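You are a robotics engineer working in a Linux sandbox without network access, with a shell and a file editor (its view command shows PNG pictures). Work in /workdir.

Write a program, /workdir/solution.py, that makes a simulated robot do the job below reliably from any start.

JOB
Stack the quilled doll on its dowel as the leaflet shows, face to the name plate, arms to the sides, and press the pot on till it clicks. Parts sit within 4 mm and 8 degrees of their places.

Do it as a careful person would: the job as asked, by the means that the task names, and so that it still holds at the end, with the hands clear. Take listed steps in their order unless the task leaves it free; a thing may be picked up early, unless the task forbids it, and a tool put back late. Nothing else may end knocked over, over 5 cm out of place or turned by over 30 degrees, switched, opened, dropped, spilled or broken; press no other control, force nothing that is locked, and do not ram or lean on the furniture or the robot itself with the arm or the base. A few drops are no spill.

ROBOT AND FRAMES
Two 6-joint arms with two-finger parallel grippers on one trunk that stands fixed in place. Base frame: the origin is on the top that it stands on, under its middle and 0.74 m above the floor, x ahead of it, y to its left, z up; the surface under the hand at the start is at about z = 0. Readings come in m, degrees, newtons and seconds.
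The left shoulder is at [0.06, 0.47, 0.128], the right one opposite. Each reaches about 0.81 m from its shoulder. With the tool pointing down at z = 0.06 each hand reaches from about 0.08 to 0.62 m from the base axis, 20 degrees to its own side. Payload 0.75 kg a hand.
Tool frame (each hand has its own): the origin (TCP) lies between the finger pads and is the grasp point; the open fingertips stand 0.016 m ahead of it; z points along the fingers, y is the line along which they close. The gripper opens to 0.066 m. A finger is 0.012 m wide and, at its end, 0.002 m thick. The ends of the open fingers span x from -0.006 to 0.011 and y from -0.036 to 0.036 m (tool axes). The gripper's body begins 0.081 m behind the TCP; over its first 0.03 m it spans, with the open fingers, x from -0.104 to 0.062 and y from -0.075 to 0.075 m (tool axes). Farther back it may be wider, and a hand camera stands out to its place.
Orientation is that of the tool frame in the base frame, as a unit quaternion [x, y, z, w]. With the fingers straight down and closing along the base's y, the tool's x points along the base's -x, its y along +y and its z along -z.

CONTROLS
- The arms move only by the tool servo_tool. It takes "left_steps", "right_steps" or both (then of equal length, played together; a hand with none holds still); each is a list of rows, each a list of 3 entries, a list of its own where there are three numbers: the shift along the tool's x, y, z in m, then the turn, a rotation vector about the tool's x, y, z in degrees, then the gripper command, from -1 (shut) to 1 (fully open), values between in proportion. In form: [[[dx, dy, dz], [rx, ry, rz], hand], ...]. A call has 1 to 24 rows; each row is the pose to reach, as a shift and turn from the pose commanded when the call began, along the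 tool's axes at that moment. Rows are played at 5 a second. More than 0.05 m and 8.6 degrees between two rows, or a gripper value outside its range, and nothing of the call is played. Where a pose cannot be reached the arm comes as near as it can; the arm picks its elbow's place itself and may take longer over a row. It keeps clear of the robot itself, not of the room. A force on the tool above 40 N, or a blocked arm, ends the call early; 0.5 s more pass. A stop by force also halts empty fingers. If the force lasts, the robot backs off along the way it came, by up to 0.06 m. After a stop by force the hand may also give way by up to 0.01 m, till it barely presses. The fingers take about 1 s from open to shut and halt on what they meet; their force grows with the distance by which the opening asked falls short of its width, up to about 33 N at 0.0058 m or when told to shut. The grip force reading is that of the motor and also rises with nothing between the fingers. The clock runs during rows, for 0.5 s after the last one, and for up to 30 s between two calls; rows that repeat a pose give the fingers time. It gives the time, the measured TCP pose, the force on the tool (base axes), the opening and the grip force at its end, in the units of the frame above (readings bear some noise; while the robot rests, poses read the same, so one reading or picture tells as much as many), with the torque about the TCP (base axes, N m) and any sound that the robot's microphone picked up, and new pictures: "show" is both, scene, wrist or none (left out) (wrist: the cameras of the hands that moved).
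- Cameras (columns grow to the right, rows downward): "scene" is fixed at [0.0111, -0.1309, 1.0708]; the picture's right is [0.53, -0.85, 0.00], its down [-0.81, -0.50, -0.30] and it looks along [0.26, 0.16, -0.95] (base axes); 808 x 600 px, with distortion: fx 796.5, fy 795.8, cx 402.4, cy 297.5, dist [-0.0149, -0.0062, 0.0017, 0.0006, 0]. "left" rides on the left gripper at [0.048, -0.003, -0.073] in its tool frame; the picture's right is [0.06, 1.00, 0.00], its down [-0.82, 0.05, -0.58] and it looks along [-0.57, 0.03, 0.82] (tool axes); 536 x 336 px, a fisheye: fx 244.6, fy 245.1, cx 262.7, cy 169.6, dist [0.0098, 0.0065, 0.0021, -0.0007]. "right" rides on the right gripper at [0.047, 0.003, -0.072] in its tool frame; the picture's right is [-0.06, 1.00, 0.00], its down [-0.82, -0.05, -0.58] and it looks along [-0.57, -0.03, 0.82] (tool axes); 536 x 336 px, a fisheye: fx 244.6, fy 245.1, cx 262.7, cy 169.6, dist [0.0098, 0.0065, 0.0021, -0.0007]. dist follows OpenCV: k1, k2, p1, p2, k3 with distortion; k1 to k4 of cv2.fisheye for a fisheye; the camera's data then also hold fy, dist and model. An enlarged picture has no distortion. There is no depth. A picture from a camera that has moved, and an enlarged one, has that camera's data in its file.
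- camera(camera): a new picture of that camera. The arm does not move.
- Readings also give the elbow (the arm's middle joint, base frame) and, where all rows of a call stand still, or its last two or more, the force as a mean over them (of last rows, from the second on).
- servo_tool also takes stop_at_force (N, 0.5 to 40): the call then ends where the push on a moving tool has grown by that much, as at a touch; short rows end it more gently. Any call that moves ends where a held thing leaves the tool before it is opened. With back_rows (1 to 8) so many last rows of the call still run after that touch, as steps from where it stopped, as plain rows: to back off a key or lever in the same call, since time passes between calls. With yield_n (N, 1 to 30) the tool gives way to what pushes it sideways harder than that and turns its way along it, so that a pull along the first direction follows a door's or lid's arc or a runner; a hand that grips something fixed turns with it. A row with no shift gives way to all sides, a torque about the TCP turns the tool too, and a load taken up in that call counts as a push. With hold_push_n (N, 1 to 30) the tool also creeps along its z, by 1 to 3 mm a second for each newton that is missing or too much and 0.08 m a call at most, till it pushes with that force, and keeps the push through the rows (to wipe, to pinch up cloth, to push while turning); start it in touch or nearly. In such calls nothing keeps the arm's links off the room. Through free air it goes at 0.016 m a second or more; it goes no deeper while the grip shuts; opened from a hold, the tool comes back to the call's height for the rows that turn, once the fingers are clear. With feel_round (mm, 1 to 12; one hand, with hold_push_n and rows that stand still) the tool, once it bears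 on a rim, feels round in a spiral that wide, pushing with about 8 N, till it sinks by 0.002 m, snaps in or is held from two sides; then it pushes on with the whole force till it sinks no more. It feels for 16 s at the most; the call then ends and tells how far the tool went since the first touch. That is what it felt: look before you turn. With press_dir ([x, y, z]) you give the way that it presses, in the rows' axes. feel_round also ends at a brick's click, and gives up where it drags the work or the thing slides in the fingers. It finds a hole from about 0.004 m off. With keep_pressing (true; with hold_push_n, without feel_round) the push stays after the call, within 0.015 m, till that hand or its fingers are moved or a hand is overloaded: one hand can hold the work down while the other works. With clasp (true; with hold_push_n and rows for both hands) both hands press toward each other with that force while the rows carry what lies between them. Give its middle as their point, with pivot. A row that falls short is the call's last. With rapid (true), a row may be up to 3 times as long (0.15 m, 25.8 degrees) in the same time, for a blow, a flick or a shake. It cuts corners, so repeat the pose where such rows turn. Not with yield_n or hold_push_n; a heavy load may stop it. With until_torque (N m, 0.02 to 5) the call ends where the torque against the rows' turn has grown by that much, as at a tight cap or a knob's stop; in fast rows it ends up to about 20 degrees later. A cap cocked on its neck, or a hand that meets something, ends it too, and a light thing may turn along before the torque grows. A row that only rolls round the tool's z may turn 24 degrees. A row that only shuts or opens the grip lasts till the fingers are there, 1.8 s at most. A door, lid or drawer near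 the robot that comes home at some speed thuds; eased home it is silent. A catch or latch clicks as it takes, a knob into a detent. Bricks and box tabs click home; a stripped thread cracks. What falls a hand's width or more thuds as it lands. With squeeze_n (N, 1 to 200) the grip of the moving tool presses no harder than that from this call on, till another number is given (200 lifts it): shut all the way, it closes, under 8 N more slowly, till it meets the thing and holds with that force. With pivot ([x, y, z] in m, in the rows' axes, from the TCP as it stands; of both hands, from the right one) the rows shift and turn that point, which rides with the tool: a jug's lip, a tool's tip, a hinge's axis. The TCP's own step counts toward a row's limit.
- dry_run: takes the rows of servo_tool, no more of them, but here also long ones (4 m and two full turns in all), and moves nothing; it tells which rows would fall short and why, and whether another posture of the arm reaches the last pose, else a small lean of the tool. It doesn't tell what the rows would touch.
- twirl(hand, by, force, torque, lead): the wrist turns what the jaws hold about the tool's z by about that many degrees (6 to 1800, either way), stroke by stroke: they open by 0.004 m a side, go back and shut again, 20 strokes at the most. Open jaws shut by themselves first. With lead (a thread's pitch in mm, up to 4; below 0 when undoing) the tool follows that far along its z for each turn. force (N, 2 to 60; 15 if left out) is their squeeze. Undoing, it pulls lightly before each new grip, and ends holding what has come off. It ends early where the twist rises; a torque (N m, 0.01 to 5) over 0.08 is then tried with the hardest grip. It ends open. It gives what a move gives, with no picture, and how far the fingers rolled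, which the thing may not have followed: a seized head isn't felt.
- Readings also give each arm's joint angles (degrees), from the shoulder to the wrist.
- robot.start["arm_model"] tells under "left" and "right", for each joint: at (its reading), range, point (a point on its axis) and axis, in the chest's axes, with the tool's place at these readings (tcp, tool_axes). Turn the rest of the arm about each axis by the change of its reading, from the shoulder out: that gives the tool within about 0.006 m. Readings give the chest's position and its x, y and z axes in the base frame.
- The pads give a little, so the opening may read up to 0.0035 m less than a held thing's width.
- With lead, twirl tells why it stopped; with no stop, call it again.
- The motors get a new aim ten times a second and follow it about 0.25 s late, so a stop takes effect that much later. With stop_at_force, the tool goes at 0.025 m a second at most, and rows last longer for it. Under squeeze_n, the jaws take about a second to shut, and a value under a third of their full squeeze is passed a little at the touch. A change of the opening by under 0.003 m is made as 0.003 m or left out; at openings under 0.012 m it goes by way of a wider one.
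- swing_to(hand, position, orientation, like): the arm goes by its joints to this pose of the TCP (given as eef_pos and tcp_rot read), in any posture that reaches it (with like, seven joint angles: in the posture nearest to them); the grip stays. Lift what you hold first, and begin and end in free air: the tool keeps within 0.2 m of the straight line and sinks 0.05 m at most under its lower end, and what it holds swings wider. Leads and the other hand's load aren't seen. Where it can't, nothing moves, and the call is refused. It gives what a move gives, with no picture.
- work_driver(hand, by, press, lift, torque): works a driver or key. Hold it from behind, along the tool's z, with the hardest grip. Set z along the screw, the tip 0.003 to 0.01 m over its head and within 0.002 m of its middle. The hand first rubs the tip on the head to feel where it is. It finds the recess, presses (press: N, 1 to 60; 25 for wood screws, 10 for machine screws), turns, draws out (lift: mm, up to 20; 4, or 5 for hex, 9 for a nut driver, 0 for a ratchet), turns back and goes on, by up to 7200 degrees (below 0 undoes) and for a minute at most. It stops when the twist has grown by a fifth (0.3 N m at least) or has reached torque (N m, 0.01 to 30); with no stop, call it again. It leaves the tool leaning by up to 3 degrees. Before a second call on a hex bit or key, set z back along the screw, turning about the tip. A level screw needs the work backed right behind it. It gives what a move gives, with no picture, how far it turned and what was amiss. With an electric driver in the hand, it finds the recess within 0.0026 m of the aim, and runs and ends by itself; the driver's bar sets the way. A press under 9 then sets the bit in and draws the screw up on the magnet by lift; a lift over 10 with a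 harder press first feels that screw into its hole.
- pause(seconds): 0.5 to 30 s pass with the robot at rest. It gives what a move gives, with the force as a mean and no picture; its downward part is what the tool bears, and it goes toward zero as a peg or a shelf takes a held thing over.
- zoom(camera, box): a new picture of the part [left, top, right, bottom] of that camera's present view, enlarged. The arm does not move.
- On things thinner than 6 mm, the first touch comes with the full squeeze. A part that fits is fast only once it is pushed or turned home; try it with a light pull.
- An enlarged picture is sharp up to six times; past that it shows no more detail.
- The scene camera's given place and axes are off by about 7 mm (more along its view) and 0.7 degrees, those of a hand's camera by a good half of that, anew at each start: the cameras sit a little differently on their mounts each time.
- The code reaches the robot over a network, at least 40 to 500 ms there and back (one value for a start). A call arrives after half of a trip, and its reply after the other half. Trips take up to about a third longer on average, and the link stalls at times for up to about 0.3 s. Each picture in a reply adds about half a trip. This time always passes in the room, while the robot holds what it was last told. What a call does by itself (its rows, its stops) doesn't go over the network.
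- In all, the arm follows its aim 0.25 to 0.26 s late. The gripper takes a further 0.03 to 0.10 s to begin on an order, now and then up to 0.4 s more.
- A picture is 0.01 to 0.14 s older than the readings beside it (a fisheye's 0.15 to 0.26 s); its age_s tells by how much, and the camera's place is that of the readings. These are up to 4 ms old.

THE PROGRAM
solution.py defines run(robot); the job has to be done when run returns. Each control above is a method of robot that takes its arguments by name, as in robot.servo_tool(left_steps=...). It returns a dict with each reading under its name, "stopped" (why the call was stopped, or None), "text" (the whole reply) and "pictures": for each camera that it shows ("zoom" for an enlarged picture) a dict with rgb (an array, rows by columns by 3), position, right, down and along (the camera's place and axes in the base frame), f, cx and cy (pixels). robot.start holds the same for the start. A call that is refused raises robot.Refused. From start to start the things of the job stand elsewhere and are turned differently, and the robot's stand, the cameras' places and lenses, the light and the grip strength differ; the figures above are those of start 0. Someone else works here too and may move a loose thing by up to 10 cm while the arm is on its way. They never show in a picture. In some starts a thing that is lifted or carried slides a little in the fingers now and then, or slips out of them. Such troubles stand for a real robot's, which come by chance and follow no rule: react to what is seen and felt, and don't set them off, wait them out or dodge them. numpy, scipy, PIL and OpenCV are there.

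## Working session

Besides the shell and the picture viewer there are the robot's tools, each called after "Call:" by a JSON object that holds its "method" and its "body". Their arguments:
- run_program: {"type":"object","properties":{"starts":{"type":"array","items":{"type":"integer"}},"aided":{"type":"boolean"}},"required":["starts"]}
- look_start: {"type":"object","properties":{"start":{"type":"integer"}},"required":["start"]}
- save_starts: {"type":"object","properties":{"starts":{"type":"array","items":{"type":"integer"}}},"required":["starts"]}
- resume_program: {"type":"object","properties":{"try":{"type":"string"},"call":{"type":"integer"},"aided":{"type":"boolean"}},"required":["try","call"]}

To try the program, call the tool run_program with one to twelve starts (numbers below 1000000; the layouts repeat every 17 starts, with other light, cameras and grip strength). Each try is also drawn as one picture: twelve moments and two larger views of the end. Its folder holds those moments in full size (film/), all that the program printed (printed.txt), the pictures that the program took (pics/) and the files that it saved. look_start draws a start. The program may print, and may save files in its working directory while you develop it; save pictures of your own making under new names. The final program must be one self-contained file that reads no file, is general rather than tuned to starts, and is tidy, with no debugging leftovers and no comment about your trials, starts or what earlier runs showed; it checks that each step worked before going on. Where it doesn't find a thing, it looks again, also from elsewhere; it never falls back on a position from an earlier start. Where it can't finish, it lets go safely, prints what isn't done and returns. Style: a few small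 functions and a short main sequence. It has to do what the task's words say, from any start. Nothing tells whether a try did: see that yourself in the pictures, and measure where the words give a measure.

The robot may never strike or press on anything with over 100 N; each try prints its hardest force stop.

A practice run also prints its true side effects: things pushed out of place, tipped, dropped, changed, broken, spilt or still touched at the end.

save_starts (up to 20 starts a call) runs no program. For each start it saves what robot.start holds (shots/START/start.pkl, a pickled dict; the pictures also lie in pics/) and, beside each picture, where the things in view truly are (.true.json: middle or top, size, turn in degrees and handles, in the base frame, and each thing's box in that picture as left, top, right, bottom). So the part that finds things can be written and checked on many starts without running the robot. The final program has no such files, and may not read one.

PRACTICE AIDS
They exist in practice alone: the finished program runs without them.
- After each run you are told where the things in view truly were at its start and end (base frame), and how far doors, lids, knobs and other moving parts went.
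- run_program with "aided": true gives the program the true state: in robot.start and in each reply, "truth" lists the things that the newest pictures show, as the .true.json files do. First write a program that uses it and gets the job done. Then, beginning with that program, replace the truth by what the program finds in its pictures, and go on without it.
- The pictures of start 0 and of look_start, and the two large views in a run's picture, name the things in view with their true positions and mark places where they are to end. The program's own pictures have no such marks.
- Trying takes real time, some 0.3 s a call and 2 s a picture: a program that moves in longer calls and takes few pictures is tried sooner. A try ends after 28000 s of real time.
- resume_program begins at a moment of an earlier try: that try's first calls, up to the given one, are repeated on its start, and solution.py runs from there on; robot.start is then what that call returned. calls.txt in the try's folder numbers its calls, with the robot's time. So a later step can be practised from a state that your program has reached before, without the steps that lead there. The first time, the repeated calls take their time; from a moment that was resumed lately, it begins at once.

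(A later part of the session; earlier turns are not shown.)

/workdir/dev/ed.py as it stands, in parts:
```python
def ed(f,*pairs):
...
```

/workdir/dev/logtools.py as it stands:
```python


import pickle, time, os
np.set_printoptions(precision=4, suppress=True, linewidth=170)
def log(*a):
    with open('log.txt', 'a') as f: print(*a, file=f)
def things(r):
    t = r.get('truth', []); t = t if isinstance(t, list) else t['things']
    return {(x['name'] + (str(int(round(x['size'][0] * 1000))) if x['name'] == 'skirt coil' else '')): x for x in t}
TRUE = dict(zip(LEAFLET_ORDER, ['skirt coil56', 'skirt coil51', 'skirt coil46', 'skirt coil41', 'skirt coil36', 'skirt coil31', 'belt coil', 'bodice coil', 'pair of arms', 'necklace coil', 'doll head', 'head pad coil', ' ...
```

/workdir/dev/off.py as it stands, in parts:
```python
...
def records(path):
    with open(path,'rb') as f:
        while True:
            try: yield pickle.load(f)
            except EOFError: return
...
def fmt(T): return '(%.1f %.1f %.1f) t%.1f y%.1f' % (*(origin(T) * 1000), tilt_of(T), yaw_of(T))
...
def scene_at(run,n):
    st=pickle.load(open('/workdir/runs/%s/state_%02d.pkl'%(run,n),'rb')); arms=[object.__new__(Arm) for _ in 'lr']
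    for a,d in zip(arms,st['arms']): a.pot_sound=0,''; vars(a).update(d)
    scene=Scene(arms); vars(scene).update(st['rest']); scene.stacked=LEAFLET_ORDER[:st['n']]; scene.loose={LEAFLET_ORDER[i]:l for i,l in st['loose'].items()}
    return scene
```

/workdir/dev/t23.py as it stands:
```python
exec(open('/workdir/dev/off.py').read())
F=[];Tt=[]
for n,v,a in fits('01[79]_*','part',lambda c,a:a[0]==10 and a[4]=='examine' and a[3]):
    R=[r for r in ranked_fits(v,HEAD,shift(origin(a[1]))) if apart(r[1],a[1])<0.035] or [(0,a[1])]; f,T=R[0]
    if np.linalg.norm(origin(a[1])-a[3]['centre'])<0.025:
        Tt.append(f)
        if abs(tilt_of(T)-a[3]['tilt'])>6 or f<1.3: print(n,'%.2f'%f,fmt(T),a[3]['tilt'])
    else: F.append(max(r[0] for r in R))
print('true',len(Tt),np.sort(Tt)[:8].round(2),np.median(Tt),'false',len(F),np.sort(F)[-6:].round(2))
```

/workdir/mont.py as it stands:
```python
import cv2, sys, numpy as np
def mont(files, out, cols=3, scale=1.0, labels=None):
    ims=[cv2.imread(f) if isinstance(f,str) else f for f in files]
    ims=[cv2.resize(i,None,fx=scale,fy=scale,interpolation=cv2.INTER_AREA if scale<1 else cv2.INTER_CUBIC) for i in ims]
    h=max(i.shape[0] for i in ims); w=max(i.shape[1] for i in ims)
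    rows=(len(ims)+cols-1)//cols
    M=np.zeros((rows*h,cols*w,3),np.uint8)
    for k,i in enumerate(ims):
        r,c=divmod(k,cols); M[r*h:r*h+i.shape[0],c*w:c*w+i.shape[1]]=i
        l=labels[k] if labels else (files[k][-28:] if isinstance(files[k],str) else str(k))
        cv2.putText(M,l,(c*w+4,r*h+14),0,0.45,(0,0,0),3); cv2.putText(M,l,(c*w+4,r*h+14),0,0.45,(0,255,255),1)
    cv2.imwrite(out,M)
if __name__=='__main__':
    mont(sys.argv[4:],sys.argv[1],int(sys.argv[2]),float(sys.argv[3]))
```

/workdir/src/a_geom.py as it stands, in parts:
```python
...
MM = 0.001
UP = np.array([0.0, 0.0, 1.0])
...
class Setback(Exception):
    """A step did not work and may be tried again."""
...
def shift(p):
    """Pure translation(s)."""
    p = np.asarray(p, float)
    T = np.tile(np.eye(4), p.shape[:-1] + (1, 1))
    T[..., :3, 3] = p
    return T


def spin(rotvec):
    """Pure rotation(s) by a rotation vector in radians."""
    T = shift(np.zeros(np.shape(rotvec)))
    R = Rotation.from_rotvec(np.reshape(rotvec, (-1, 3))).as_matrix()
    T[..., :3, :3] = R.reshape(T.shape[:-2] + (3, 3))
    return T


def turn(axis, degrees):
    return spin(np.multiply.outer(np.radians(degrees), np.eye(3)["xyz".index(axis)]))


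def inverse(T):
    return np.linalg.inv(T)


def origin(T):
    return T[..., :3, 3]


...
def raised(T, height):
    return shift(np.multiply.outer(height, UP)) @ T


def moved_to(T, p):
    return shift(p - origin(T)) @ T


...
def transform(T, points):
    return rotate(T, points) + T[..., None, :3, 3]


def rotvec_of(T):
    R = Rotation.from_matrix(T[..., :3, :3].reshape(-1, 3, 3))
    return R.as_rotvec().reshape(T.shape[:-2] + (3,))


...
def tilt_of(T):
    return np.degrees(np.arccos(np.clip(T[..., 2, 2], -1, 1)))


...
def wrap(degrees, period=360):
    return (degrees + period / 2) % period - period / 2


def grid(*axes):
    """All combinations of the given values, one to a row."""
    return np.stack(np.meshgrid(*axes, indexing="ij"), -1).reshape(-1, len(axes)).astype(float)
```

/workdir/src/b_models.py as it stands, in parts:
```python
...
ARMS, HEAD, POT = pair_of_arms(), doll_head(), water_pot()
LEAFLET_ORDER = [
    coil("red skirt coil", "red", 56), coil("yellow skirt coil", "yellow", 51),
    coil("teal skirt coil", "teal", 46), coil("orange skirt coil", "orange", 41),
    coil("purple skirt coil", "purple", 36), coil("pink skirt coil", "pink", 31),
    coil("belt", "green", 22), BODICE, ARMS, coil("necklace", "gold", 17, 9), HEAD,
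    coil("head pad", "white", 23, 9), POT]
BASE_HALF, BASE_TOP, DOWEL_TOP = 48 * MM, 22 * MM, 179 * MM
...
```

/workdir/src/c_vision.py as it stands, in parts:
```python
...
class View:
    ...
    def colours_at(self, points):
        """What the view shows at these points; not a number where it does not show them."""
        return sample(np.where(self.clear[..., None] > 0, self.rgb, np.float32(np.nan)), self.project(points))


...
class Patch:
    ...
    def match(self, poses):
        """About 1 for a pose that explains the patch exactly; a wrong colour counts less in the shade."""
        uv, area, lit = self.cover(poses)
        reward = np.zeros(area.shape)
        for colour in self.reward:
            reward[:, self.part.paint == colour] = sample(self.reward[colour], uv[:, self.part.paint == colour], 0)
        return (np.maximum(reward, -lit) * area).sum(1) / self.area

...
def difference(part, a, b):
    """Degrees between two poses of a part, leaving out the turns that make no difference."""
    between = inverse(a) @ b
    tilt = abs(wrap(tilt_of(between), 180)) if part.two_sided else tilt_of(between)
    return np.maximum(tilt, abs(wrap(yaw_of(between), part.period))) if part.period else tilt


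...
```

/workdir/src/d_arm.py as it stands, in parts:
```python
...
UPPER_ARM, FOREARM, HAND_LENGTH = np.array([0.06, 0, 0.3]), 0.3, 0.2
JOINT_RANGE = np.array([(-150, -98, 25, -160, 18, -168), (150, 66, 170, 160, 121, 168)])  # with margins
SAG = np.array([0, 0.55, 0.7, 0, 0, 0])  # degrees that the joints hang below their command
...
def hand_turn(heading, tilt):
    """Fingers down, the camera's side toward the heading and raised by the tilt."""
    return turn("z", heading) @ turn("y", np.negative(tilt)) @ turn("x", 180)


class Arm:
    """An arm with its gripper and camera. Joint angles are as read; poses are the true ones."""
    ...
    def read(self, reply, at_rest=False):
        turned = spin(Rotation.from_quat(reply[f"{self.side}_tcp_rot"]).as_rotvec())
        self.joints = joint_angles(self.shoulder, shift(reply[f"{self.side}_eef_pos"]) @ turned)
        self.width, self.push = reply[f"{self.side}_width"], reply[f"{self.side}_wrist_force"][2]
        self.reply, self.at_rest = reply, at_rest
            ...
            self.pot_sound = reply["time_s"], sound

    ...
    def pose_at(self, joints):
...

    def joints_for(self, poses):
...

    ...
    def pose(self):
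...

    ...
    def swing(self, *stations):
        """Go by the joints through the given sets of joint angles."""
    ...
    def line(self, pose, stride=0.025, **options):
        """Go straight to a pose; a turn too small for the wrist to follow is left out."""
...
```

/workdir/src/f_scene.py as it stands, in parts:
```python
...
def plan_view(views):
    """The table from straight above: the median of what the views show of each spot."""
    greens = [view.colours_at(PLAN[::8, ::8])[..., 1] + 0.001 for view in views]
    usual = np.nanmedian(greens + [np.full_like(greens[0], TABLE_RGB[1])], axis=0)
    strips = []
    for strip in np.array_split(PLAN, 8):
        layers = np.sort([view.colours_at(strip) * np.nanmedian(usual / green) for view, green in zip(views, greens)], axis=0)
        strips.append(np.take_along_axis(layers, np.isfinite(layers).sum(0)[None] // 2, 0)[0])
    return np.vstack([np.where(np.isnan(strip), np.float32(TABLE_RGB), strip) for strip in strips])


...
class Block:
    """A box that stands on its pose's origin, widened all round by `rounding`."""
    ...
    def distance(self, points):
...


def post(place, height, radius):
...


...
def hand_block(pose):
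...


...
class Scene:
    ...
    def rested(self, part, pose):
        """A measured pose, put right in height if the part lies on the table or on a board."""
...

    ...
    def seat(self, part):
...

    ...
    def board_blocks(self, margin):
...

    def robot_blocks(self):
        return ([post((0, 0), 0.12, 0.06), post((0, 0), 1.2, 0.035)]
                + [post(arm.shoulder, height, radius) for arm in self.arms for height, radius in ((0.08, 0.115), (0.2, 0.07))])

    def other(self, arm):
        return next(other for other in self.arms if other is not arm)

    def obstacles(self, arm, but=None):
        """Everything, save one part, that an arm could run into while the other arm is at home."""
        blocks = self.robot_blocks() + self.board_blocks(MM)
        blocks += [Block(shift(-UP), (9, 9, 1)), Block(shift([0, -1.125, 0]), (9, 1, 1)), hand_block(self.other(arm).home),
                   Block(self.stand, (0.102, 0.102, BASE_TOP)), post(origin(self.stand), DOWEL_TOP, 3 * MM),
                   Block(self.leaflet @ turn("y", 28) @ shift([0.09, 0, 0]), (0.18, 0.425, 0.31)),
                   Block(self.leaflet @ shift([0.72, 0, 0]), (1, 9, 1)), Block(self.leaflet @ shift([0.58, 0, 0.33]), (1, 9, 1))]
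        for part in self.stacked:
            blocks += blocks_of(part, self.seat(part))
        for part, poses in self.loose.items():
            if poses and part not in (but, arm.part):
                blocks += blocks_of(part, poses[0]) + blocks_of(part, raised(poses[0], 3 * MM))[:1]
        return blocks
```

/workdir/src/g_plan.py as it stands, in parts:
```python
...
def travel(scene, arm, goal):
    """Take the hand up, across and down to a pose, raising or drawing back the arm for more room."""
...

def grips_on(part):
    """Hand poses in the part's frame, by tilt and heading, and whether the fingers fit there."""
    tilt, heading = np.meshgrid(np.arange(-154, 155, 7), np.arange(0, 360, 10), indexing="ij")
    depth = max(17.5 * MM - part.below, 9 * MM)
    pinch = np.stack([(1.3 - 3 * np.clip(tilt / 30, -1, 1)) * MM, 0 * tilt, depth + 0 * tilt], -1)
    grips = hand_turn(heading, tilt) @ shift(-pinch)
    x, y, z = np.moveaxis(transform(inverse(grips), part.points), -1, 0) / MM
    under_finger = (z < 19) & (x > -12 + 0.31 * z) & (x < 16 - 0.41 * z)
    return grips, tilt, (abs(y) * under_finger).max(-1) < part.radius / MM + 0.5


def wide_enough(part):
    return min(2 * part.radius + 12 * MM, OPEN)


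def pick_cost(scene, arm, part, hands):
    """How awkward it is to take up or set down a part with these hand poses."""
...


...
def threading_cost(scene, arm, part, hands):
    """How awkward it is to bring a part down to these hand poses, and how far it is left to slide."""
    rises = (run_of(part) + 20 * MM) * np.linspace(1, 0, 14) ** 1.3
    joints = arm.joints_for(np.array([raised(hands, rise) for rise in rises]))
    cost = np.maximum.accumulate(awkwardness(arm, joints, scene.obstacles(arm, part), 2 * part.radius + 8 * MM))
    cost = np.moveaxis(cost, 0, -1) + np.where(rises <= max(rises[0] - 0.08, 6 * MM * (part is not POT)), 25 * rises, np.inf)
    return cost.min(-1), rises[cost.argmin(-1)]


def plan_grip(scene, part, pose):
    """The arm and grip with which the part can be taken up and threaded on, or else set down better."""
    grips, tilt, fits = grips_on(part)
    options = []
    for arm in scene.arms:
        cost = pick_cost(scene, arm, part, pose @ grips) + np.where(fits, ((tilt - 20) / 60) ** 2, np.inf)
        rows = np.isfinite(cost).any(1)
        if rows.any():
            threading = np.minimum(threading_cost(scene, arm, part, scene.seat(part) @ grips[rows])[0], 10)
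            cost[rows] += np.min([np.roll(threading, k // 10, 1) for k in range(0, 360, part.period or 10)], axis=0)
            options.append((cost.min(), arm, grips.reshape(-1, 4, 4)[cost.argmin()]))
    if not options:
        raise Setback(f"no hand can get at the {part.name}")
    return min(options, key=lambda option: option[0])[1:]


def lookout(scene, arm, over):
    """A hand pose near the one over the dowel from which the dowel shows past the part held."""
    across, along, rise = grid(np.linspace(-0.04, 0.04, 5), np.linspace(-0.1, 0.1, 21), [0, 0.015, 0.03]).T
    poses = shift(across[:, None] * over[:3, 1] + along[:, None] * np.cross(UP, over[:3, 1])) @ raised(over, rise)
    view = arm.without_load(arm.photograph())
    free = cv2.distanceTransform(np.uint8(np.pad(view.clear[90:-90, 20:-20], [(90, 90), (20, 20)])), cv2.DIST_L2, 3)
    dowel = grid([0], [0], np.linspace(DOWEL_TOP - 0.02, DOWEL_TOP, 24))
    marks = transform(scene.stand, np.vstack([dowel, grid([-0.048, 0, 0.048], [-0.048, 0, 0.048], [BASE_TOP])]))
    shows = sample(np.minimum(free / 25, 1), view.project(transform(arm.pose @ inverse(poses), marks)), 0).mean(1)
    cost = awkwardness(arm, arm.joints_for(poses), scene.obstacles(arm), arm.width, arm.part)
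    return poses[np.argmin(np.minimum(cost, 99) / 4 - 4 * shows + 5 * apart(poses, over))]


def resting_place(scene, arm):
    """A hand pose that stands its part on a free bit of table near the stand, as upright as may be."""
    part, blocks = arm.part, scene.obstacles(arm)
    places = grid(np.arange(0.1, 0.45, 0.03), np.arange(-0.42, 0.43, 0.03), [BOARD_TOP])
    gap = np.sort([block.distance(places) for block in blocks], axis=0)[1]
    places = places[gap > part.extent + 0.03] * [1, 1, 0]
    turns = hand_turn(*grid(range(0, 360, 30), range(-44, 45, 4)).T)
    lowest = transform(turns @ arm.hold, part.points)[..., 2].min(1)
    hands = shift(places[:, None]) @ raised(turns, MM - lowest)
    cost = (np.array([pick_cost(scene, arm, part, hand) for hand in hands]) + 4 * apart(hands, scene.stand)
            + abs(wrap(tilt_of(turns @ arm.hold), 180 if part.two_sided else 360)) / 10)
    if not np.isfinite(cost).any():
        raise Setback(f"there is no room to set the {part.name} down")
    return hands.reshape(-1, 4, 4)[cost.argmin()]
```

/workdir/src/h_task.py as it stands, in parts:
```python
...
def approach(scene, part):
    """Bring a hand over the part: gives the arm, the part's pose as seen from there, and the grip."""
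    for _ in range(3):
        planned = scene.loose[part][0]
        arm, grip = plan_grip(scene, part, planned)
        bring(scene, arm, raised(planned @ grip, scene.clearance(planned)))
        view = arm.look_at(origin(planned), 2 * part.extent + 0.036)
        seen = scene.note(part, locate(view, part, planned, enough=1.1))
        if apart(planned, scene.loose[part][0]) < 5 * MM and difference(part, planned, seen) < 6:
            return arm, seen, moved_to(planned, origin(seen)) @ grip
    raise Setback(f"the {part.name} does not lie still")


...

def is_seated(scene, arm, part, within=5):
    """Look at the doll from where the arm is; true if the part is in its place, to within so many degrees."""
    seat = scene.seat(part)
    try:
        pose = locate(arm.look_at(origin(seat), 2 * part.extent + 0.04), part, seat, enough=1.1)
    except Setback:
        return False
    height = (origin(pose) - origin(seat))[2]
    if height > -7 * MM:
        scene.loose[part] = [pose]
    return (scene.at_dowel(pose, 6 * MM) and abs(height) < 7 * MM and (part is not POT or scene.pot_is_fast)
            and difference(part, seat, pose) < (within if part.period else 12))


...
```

```bash
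cd /workdir && cat src/a_geom.py src/b_models.py src/c_vision.py src/d_arm.py > solution.py && cat >> solution.py <<'E'
def run(robot):
    a=Arm(robot,'right'); Arm(robot,'left').line(Arm(robot,'left').home)
    base=np.array([20,45,47,32,65,104.])
    a.swing(base)
    def servo(steps,**o):
        rows=[[origin(T).tolist(), np.degrees(rotvec_of(T)).tolist(), 1] for T in steps]
        r=robot.dry_run(right_steps=rows); m=re.search(r'row \d+.*short by [\d.]+ m and [\d.]+',r['text']); out.append((el,m.group(0)[-40:] if m else 'ok'))
    real=a.servo; a.servo=servo
    for sh in (20,32,45):
        out=[]
        for el in (45,40,35,30,25):
            a.swing(np.array([20,sh,el,32,75,104.]),base)
        print(sh,out)
    a.servo=real
    for el in (40,35,30,25):
        a.swing(np.array([20,32,el,32,75,104.]),base); print(el,re.findall('short by.*',a.reply['text']),a.joints.round(1))
E
cat > dev/t30.py <<'E'
exec(open('/workdir/dev/off.py').read())
sc=scene_at('020_start5',10)
a=sc.arms[1]; sc.arms[0].joints=sc.arms[0].joints_for(sc.arms[0].home)
goal=raised(a.pose_at(np.array([50,55,47,32,65,104.])),0.04); a.joints=a.joints_for(goal)
a.swing=lambda *s: print(np.round(s),[np.linalg.norm(origin(a.pose_at(j))-a.shoulder).round(3) for j in s])
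travel(sc,a,goal);travel(sc,a,a.home)
E
python dev/t30.py
```

```text
[[ 50.  43.  25.  29.  95. 123.]
 [ 50.  43.  25.  29.  95. 123.]
 [ 50.  53.  43.  31.  70. 107.]] [np.float64(0.595), np.float64(0.595), np.float64(0.636)]
[[ 50.  25.  41.  29.  95. 123.]
 [ 14. -27. 112.  -2.  94.  12.]
 [ 14. -27. 112.  -2.  94.  12.]] [np.float64(0.555), np.float64(0.248), np.float64(0.248)]
```

Call:
{"method": "run_program", "body": {"starts": [5], "aided": true}}

```text
start 5: the program crashed; ended at 21 s after 24 calls; force stops 1, the hardest at 40 N; side effects: none; picture: runs/022_start5/film.png
truly, at the start (base frame, m): doll stand middle [0.287, -0.027, 0.09], turned -102.0 degrees; skirt coil middle [0.423, 0.205, 0.013], turned 59.0 degrees; skirt coil middle [0.169, 0.124, 0.005], turned -161.0 degrees; skirt coil middle [0.421, 0.299, 0.005], turned -12.0 degrees; skirt coil middle [0.285, 0.176, 0.013], turned 76.0 degrees; skirt coil middle [0.39, 0.009, 0.005], turned -143.0 degrees; skirt coil middle [0.319, 0.31, 0.005], turned -79.0 degrees; belt coil middle [0.295, -0.146, 0.013], turned 38.0 degrees; bodice coil middle [0.282, -0.257, 0.018], turned 134.0 degrees; pair of arms middle [0.421, -0.263, 0.026], turned 93.0 degrees; necklace coil middle [0.481, -0.178, 0.005], turned 132.0 degrees; doll head middle [0.385, 0.079, 0.021], turned 33.0 degrees; head pad coil middle [0.343, -0.122, 0.013], turned 146.0 degrees; water pot middle [0.34, -0.21, 0.024], turned -90.0 degrees; board of doll parts middle [0.34, -0.21, 0.004], turned -90.0 degrees; board of skirt coils middle [0.34, 0.16, 0.004], turned -90.0 degrees
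truly, at the end (base frame, m): doll stand middle [0.287, -0.027, 0.09], turned -102.0 degrees; skirt coil middle [0.423, 0.205, 0.013], turned 59.0 degrees; skirt coil middle [0.169, 0.124, 0.005], turned -161.0 degrees; skirt coil middle [0.421, 0.299, 0.005], turned -12.0 degrees; skirt coil middle [0.285, 0.176, 0.013], turned 76.0 degrees; skirt coil middle [0.39, 0.009, 0.005], turned -143.0 degrees; skirt coil middle [0.319, 0.31, 0.005], turned -79.0 degrees; belt coil middle [0.295, -0.146, 0.013], turned 38.0 degrees; bodice coil middle [0.282, -0.257, 0.018], turned 134.0 degrees; pair of arms middle [0.421, -0.263, 0.026], turned 93.0 degrees; necklace coil middle [0.481, -0.178, 0.005], turned 132.0 degrees; doll head middle [0.385, 0.079, 0.021], turned 33.0 degrees; head pad coil middle [0.343, -0.122, 0.013], turned 146.0 degrees; water pot middle [0.34, -0.21, 0.024], turned -90.0 degrees; board of skirt coils middle [0.34, 0.16, 0.004], turned -90.0 degrees; doll leaflet middle [0.597, 0.133, 0.133], turned -91.0 degrees
20 [(45, 'ok'), (40, 'ok'), (40, 'ok'), (35, 'ok'), (35, 'ok'), (30, 'rm is stretched; short by 0.01 m and 1.0'), (30, 'ok'), (25, 'rm is stretched; short by 0.02 m and 2.0'), (25, 'ok')]
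32 [(45, 'ok'), (40, 'ok'), (35, 'ok'), (30, 'rm is stretched; short by 0.01 m and 1.0'), (25, 'm is stretched; short by 0.018 m and 2.0')]
45 [(45, 'ok'), (40, 'ok'), (35, 'ok'), (30, 'ok'), (25, 'ok')]
40 [] [ 19.8  46.3  45.5  32.3  64.7 103.7]
35 [] [ 19.9  46.4  44.3  31.9  66.1 104.7]
Traceback (most recent call last):
  File "solution.py", line 795, in run
    a.swing(np.array([20,32,el,32,75,104.]),base); print(el,re.findall('short by.*',a.reply['text']),a.joints.round(1))
    ~~~~~~~^^^^^^^^^^^^^^^^^^^^^^^^^^^^^^^^^^^^^^
  File "solution.py", line 709, in swing
    self.follow(rows[first:first + 24])
    ~~~~~~~~~~~^^^^^^^^^^^^^^^^^^^^^^^^
  File "solution.py", line 698, in follow
    raise Setback(f"the {self.side} arm {self.reply['stopped']}")
<run_path>.Setback: the right arm stopped in row 10 (right hand): the force on the tool passed its limit at 40 N (the readings are from after the stop); the commanded pose is now the measured one
```

```bash
cd /workdir && cat > dev/e1.py <<'E'
exec(open('/workdir/dev/ed.py').read())
ed('d_arm','(-150, -98, 25,','(-150, -98, 38,')
ed('h_task','''    for _ in range(3):
        planned =''','''    for within in (8, 11, 14):
        planned =''','difference(part, planned, seen) < 6','difference(part, planned, seen) < within')
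ed('c_vision','''        return (np.maximum(reward, -lit) * area).sum(1) / self.area''','''        elsewhere = area[:, self.part.paint != self.part.colour].sum(1)
        return (np.maximum(reward, -lit) * area).sum(1) / (self.area + 0.1 * elsewhere)''')
ed('g_plan',('def grips_on','def wide_enough'),'''def grips_on(part, frame):
    """Hand poses in the part's axes, by tilt and heading in the given frame, and whether the fingers fit there."""
    tilt, heading = np.meshgrid(np.arange(-154, 155, 7), np.arange(0, 360, 10), indexing="ij")
    depth = max(17.5 * MM - part.below, 9 * MM)
    pinch = np.stack([(1.3 - 3 * np.clip(tilt / 30, -1, 1)) * MM, 0 * tilt, depth + 0 * tilt], -1)
    grips = frame @ hand_turn(heading, tilt) @ shift(-pinch)
    x, y, z = np.moveaxis(transform(inverse(grips), part.points), -1, 0) / MM
    under_finger = (z < 19) & (x > -12 + 0.31 * z) & (x < 16 - 0.41 * z)
    return grips, tilt, (abs(y) * under_finger).max(-1) < part.radius / MM + 0.5


''',('def plan_grip','def lookout'),'''def grip_options(scene, part, pose, frame):
    """For each arm that can take the part up: the cost of its best grip, the arm and that grip."""
    grips, tilt, fits = grips_on(part, frame)
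    for arm in scene.arms:
        cost = pick_cost(scene, arm, part, pose @ grips) + np.where(fits, ((tilt - 20) / 60) ** 2, np.inf)
        rows = np.isfinite(cost).any(1)
        if rows.any():
            threading = np.minimum(threading_cost(scene, arm, part, scene.seat(part) @ grips[rows])[0], 10)
            cost[rows] += np.min([np.roll(threading, k // 10, 1) for k in range(0, 360, part.period or 10)], axis=0)
            yield cost.min(), arm, grips.reshape(-1, 4, 4)[cost.argmin()]


def plan_grip(scene, part, pose):
    """The arm and grip with which the part can be threaded on, or else at least be moved to a better place."""
    by_its_sides, from_above = np.eye(4), moved_to(inverse(pose), 0)
    for frame in (by_its_sides, from_above):
        options = list(grip_options(scene, part, pose, frame))
        if options:
            return min(options, key=lambda option: option[0])[1:]
    raise Setback(f"no hand can get at the {part.name}")


''',('def resting_place',None),'''def resting_place(scene, arm):
    """A hand pose that stands its part, as upright as may be, where it can be taken up from many sides."""
    part, blocks = arm.part, scene.obstacles(arm)
    places = grid(np.arange(0.1, 0.45, 0.03), np.arange(-0.42, 0.43, 0.03), [BOARD_TOP])
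    gap = np.sort([block.distance(places) for block in blocks], axis=0)[1]
    places = places[gap > part.extent + 0.03] * [1, 1, 0]
    turns = hand_turn(*grid(range(0, 360, 30), range(-60, 61, 4)).T)
    lowest = transform(turns @ arm.hold, part.points)[..., 2].min(1)
    hands = shift(places[:, None]) @ raised(turns, MM - lowest)
    cost = np.array([pick_cost(scene, arm, part, hand) for hand in hands])
    cost += (10 * np.minimum(cost, 2).mean(1, keepdims=True)
             + abs(wrap(tilt_of(turns @ arm.hold), 180 if part.two_sided else 360)) / 10)
    if not np.isfinite(cost).any():
        raise Setback(f"there is no room to set the {part.name} down")
    return hands.reshape(-1, 4, 4)[cost.argmin()]


''')
E
python dev/e1.py; cat dev/ed.py; cat > dev/t31.py <<'E'
exec(open('/workdir/dev/off.py').read())
sc=scene_at('020_start31',10)
for a in sc.arms: a.joints=a.joints_for(a.home)
R=[r for r in records('/workdir/runs/020_start31/scenes.pkl') if r[0]==10]
for r in R[:2]:
    t=time.time(); pose=r[1]; arm,g=plan_grip(sc,HEAD,pose); print(fmt(pose),arm.side,fmt(g),arm.joints_for(pose@g).round(),tilt_of(pose@g),time.time()-t)
    arm.part,arm.hold=HEAD,inverse(g); print('thread',threading_cost(sc,arm,HEAD,(sc.seat(HEAD)@g)[None])); t=time.time(); h=resting_place(sc,arm); print('  rest',fmt(h@arm.hold),arm.joints_for(h).round(),time.time()-t); arm.part=None
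E
python dev/t31.py; python dev/t23.py
```

```text
def ed(f,*pairs):
    p='/workdir/'+(f if '/' in f else 'src/'+f+'.py'); s=open(p).read()
    for a,b in zip(pairs[::2],pairs[1::2]):
        if isinstance(a,tuple):
            i=s.index(a[0]); j=s.index(a[1],i+1) if a[1] else len(s); s=s[:i]+b+s[j:]
        else:
            assert s.count(a)==1,(f,s.count(a),a); s=s.replace(a,b)
    open(p,'w').write(s)
(205.7 -340.0 15.0) t138.7 y17.4 right (6.1 -3.5 -5.8) t40.0 y-30.0 [ 46. -14. 149.  -5.  48.  13.] 174.45125096257232 0.30163097381591797
thread (array([inf]), array([0.067]))
  rest (337.2 -385.2 20.7) t92.0 y-61.2 [ -9.  21. 119.  39.  78.  35.] 2.7086284160614014
017_0:792 1.33 (366.5 -65.3 148.5) t178.7 y-70.9 0
019_14:123 1.29 (206.7 -340.1 16.7) t138.7 y17.4 139
019_15:103 0.70 (307.0 -181.5 21.0) t0.0 y-0.0 0
019_15:601 1.34 (317.3 -170.1 13.3) t18.6 y105.5 0
true 32 [0.7  1.29 1.31 1.33 1.34 1.37 1.38 1.39] 1.484548646136825 false 51 [0.74 0.77 0.8  0.8  0.82 0.95]
```

```bash
cd /workdir && cat > dev/t31.py <<'E'
exec(open('/workdir/dev/off.py').read())
rng=np.random.default_rng(1)
def chain(sc,part,pose):
    out=[]
    for k in range(5):
        sc.loose[part]=[pose]
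        try: arm,g=plan_grip(sc,part,pose)
        except Setback: return out+['NONE']
        c=threading_cost(sc,arm,part,sc.seat(part)@turn('z',np.arange(0,360,part.period or 10))@g)[0].min()
        out.append('T%.0f %s g%.0f%s'%(tilt_of(pose),arm.side[0],180-tilt_of(g),'*'*int(abs(g[2,1])>.05)))
        if c<np.inf: return out+['OK %.1f'%c]
        arm.part,arm.hold=part,inverse(g); h=resting_place(sc,arm); pose=h@arm.hold; arm.part=None; out.append('(%.2f %.2f)'%tuple(origin(pose)[:2]))
        pose=sc.rested(part,moved_to(spin(rng.normal(size=3)*.25)@pose,origin(pose)*[1,1,0]+rng.normal(size=3)*[.006,.006,0]))
    return out+['GAVE UP']
sc=scene_at('020_start31',10)
for a in sc.arms: a.joints=a.joints_for(a.home)
P=[a[2] for n,v,a in fits('020_start31','part',lambda c,a:c in(593,625))]
for p in P+P[:1]*2: print(*chain(sc,HEAD,sc.rested(HEAD,p)))
for run in ('020_start4','020_start23','020_start27'):
    sc=scene_at(run,10)
    for a in sc.arms: a.joints=a.joints_for(a.home)
    at=origin(sc.loose[HEAD][0])*[1,1,0]
    for T in (180,139,113): print(run,*chain(sc,HEAD,sc.rested(HEAD,shift(at)@turn('z',rng.uniform(0,360))@turn('y' if T!=113 else 'x',-T))))
E
python dev/t31.py
```

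```text
T139 r g140 (0.34 -0.39) T82 r g49 (0.34 -0.39) T13 r g21 OK 0.0
NONE
T139 r g140 (0.34 -0.39) T102 r g63 (0.34 -0.39) T31 r g7 OK 0.1
T139 r g140 (0.34 -0.39) T139 r g98 (0.34 -0.39) T39 r g21 OK 0.0
020_start4 T180 r g133 (0.37 -0.42) T108 r g63 (0.37 -0.42) T32 r g7 OK 0.1
020_start4 T139 r g112 (0.37 -0.42) T68 r g21 OK 0.0
020_start4 NONE
020_start23 T180 r g133 (0.34 -0.36) T103 r g56 (0.34 -0.36) T15 r g28 OK 0.0
020_start23 T139 r g98 (0.34 -0.36) T60 r g21 (0.34 -0.36) T20 r g7 OK 0.1
020_start23 NONE
020_start27 T180 r g133 (0.43 -0.42) T81 r g42 OK 0.2
020_start27 T139 r g84 OK 0.6
020_start27 NONE
```

```bash
cd /workdir && cat > dev/e1.py <<'E'
exec(open('/workdir/dev/ed.py').read())
ed('g_plan',('def grips_on','def wide_enough'),'''def grips_on(part, frame):
    """Hand poses in the part's axes, by tilt and heading in a frame, and how far the part juts out under the fingers."""
    tilt, heading = np.meshgrid(np.arange(-154, 155, 7), np.arange(0, 360, 10), indexing="ij")
    depth = max(17.5 * MM - part.below, 9 * MM)
    pinch = np.stack([(1.3 - 3 * np.clip(tilt / 30, -1, 1)) * MM, 0 * tilt, depth + 0 * tilt], -1)
    grips = frame @ hand_turn(heading, tilt) @ shift(-pinch)
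    x, y, z = np.moveaxis(transform(inverse(grips), part.points), -1, 0) / MM
    under_finger = (z < 19) & (x > -12 + 0.31 * z) & (x < 16 - 0.41 * z)
    return grips, (abs(y) * under_finger).max(-1) * MM - part.radius


''',('def grip_options','def lookout'),'''def grip_options(scene, part, pose, frame, allowance):
    """For each arm that can take the part up: the cost of its best grip, the arm and that grip."""
    grips, juts = grips_on(part, frame)
    unhandy = np.where(juts < allowance, (tilt_of(hand_turn(0, 20) @ inverse(grips)) / 60) ** 2, np.inf)
    for arm in scene.arms:
        cost = pick_cost(scene, arm, part, pose @ grips) + unhandy
        rows = np.isfinite(cost).any(1)
        if rows.any():
            threading = np.minimum(threading_cost(scene, arm, part, scene.seat(part) @ grips[rows])[0], 10)
            cost[rows] += np.min([np.roll(threading, k // 10, 1) for k in range(0, 360, part.period or 10)], axis=0)
            yield cost.min(), arm, grips.reshape(-1, 4, 4)[cost.argmin()]


def plan_grip(scene, part, pose):
    """The arm and grip with which the part can be threaded on, or else at least be set down better."""
    by_its_sides, anyhow = (np.eye(4), 0.5 * MM), (moved_to(inverse(pose), 0), 1.5 * MM)
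    options = list(grip_options(scene, part, pose, *by_its_sides)) or list(grip_options(scene, part, pose, *anyhow))
    if not options:
        raise Setback(f"no hand can get at the {part.name}")
    return min(options, key=lambda option: option[0])[1:]


''')
E
grep -c "def grip_options" src/g_plan.py; python dev/e1.py; sed -i "s/'\*'\*int(abs(g\[2,1\])>.05)/' roll%.0f'%np.degrees(np.arcsin(g[2,1]))*int(abs(g[2,1])>.05)/" dev/t31.py; python dev/t31.py
```

```text
1
T139 r g140 (0.34 -0.39) T82 r g49 (0.34 -0.39) T13 r g21 OK 0.0
T113 l g74 roll-35 (0.34 0.43) T51 l g14 OK 0.3
T139 r g140 (0.34 -0.39) T104 r g70 (0.34 -0.39) T73 r g21 OK 1.4
T139 r g140 (0.34 -0.39) T73 r g49 OK 0.3
020_start4 T180 r g133 (0.37 -0.42) T108 r g63 (0.37 -0.42) T32 r g7 OK 0.1
020_start4 T139 r g112 (0.37 -0.42) T68 r g21 OK 0.0
020_start4 T113 r g85 roll-53 (0.37 -0.43) T53 r g21 OK 0.2
020_start23 T180 r g133 (0.34 -0.36) T86 r g42 (0.34 -0.36) T16 r g21 OK 0.0
020_start23 T139 r g112 (0.34 -0.36) T84 r g35 (0.34 -0.36) T22 r g21 OK 0.1
020_start23 T113 r g84 roll-52 (0.34 -0.35) T58 r g7 OK 0.3
020_start27 T180 r g126 (0.43 -0.42) T93 r g49 OK 0.8
020_start27 T139 r g91 (0.43 -0.42) T25 r g21 OK 0.0
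020_start27 T113 r g87 roll56 (0.43 -0.41) T63 r g7 OK 0.4
```

```bash
cd /workdir && cat > dev/t32.py <<'E'
exec(open('/workdir/dev/off.py').read())
import collections
n=0
for d in sorted(glob.glob('/workdir/runs/01[789]_*')+glob.glob('/workdir/runs/020_*')):
    run=d.split('/')[-1]
    if not os.path.exists(d+'/state_00.pkl') or not os.path.exists(d+'/scenes.pkl'): continue
    sc=scene_at(run,0); seen=set(); worst=[]
    for a in sc.arms: a.joints=a.joints_for(a.home)
    for i,pose,stand,leaflet,boards,loose in list(records(d+'/scenes.pkl'))[::-1]:
        if i in seen: continue
        seen.add(i); part=LEAFLET_ORDER[i]; sc.stand,sc.leaflet,sc.boards=stand,leaflet,boards; sc.stacked=LEAFLET_ORDER[:i]; sc.loose={LEAFLET_ORDER[k]:l for k,l in loose.items()}
        try: arm,g=plan_grip(sc,part,pose)
        except Setback: print(run,part.name,'NONE'); continue
        c=threading_cost(sc,arm,part,sc.seat(part)@turn('z',np.arange(0,360,part.period or 10))@g)[0].min(); p=pick_cost(sc,arm,part,(pose@g)[None])[0]; n+=1
        if c>2.2 or p>1.6 or abs(g[2,1])>.05: print(run,part.name,'pick %.1f thread %.1f'%(p,c),fmt(pose),arm.joints_for(pose@g).round())
print(n)
E
python dev/t32.py
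```

```text
017_start16 pair of arms pick 1.7 thread 0.3 (473.7 -278.1 9.4) t24.7 y-9.9 [ 20.  40.  71.  10.  86. -13.]
020_start31 head pick 0.1 thread inf (205.7 -340.0 15.0) t138.7 y17.4 [ 46. -14. 149.  -5.  48.  13.]
281
```

```bash
cd /workdir && grep -hE 'SEATED (pair of arms|head) \(' runs/01[789]_*/log.txt runs/020_*/log.txt | grep -v NOT | sed -E 's/.*SEATED ([a-z ]+) \(.*\], ([0-9.]+)\).*/\1 \2/' | awk '{k=$1; a[k]=a[k]" "$NF} END{for(k in a) print k, a[k]}'; ./build.sh dev; cat build.sh; awk 'length>120{print FILENAME": "FNR": "length}' src/*.py
```

```text
pair  1.2 1.2 0.8 1.4 3.1 1.0 1.5 1.1 0.6 1.1 0.1 0.6 0.4 1.0 0.3 1.0 0.8 2.2 1.1 0.4 0.6 0.5 1.1
head  1.6 1.1 1.2 1.3 0.3 1.8 0.4 4.5 1.6 1.0 1.9 0.5 0.6 0.7 1.4 1.2 0.9 0.8 0.9 2.3 3.0 0.9 0.9 0.6 0.8 0.7 2.1 0.5 1.5
#!/bin/sh
# build.sh [dev]
cd /workdir; if [ "$1" = dev ]; then cat src/*.py dev/logtools.py dev/debug.py > solution.py; else cat src/*.py > solution.py; fi
python -c "exec(open('/workdir/solution.py').read())"
src/f_scene.py: 15: 126
src/f_scene.py: 147: 127
src/f_scene.py: 155: 123
src/f_scene.py: 158: 129
src/g_plan.py: 83: 121
src/g_plan.py: 113: 125
```

```bash
cd /workdir && cat > dev/e1.py <<'E'
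exec(open('/workdir/dev/ed.py').read())
ed('f_scene','''    strips = []
    for strip in np.array_split(PLAN, 8):
        layers = np.sort([view.colours_at(strip) * np.nanmedian(usual / green) for view, green in zip(views, greens)], axis=0)
''','''    gains, strips = [np.nanmedian(usual / green) for green in greens], []
    for strip in np.array_split(PLAN, 8):
        layers = np.sort([view.colours_at(strip) * gain for view, gain in zip(views, gains)], axis=0)
''',('    def robot_blocks','    def other'),'''    def robot_blocks(self):
        mounts = [post(arm.shoulder, *size) for arm in self.arms for size in ((0.08, 0.115), (0.2, 0.07))]
        return mounts + [post((0, 0), 0.12, 0.06), post((0, 0), 1.2, 0.035)]

    def room_blocks(self):
        table, side_wall = Block(shift(-UP), (9, 9, 1)), Block(shift([0, -1.125, 0]), (9, 1, 1))
        leaflet = Block(self.leaflet @ turn("y", 28) @ shift([0.09, 0, 0]), (0.18, 0.425, 0.31))
        back_wall = Block(self.leaflet @ shift([0.72, 0, 0]), (1, 9, 1))
        overhang = Block(self.leaflet @ shift([0.58, 0, 0.33]), (1, 9, 1))
        return [table, side_wall, leaflet, back_wall, overhang]

''',('        blocks = self.robot_blocks() + self.board_blocks(MM)','        for part in self.stacked'),'''        blocks = self.robot_blocks() + self.room_blocks() + self.board_blocks(MM) + [hand_block(self.other(arm).home)]
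        blocks += [Block(self.stand, (0.102, 0.102, BASE_TOP)), post(origin(self.stand), DOWEL_TOP, 3 * MM)]
''')
ed('g_plan','''"""Hand poses in the part's axes, by tilt and heading in a frame, and how far the part juts out under the fingers."""''','''"""Hand poses on the part, by tilt and heading in a frame, and how far the part juts out under the fingers."""''',
'''    cost = np.moveaxis(cost, 0, -1) + np.where(rises <= max(rises[0] - 0.08, 6 * MM * (part is not POT)), 25 * rises, np.inf)
''','''    longest_slide = 0 if part is POT else max(rises[0] - 0.08, 6 * MM)
    cost = np.moveaxis(cost, 0, -1) + np.where(rises <= longest_slide, 25 * rises, np.inf)
''')
ed('h_task','part, within=5)','part, within=4)')
E
python dev/e1.py; ./build.sh dev; awk 'length>120{print FILENAME": "FNR": "length}' src/*.py; python dev/t32.py; rm -rf runs/021_* runs/022_*; df -h /workdir | tail -1
```

```text
017_start16 pair of arms pick 1.7 thread 0.3 (473.7 -278.1 9.4) t24.7 y-9.9 [ 20.  40.  71.  10.  86. -13.]
020_start31 head pick 0.1 thread inf (205.7 -340.0 15.0) t138.7 y17.4 [ 46. -14. 149.  -5.  48.  13.]
281
/dev/vda        252G  5.2G   76G   7% /
```

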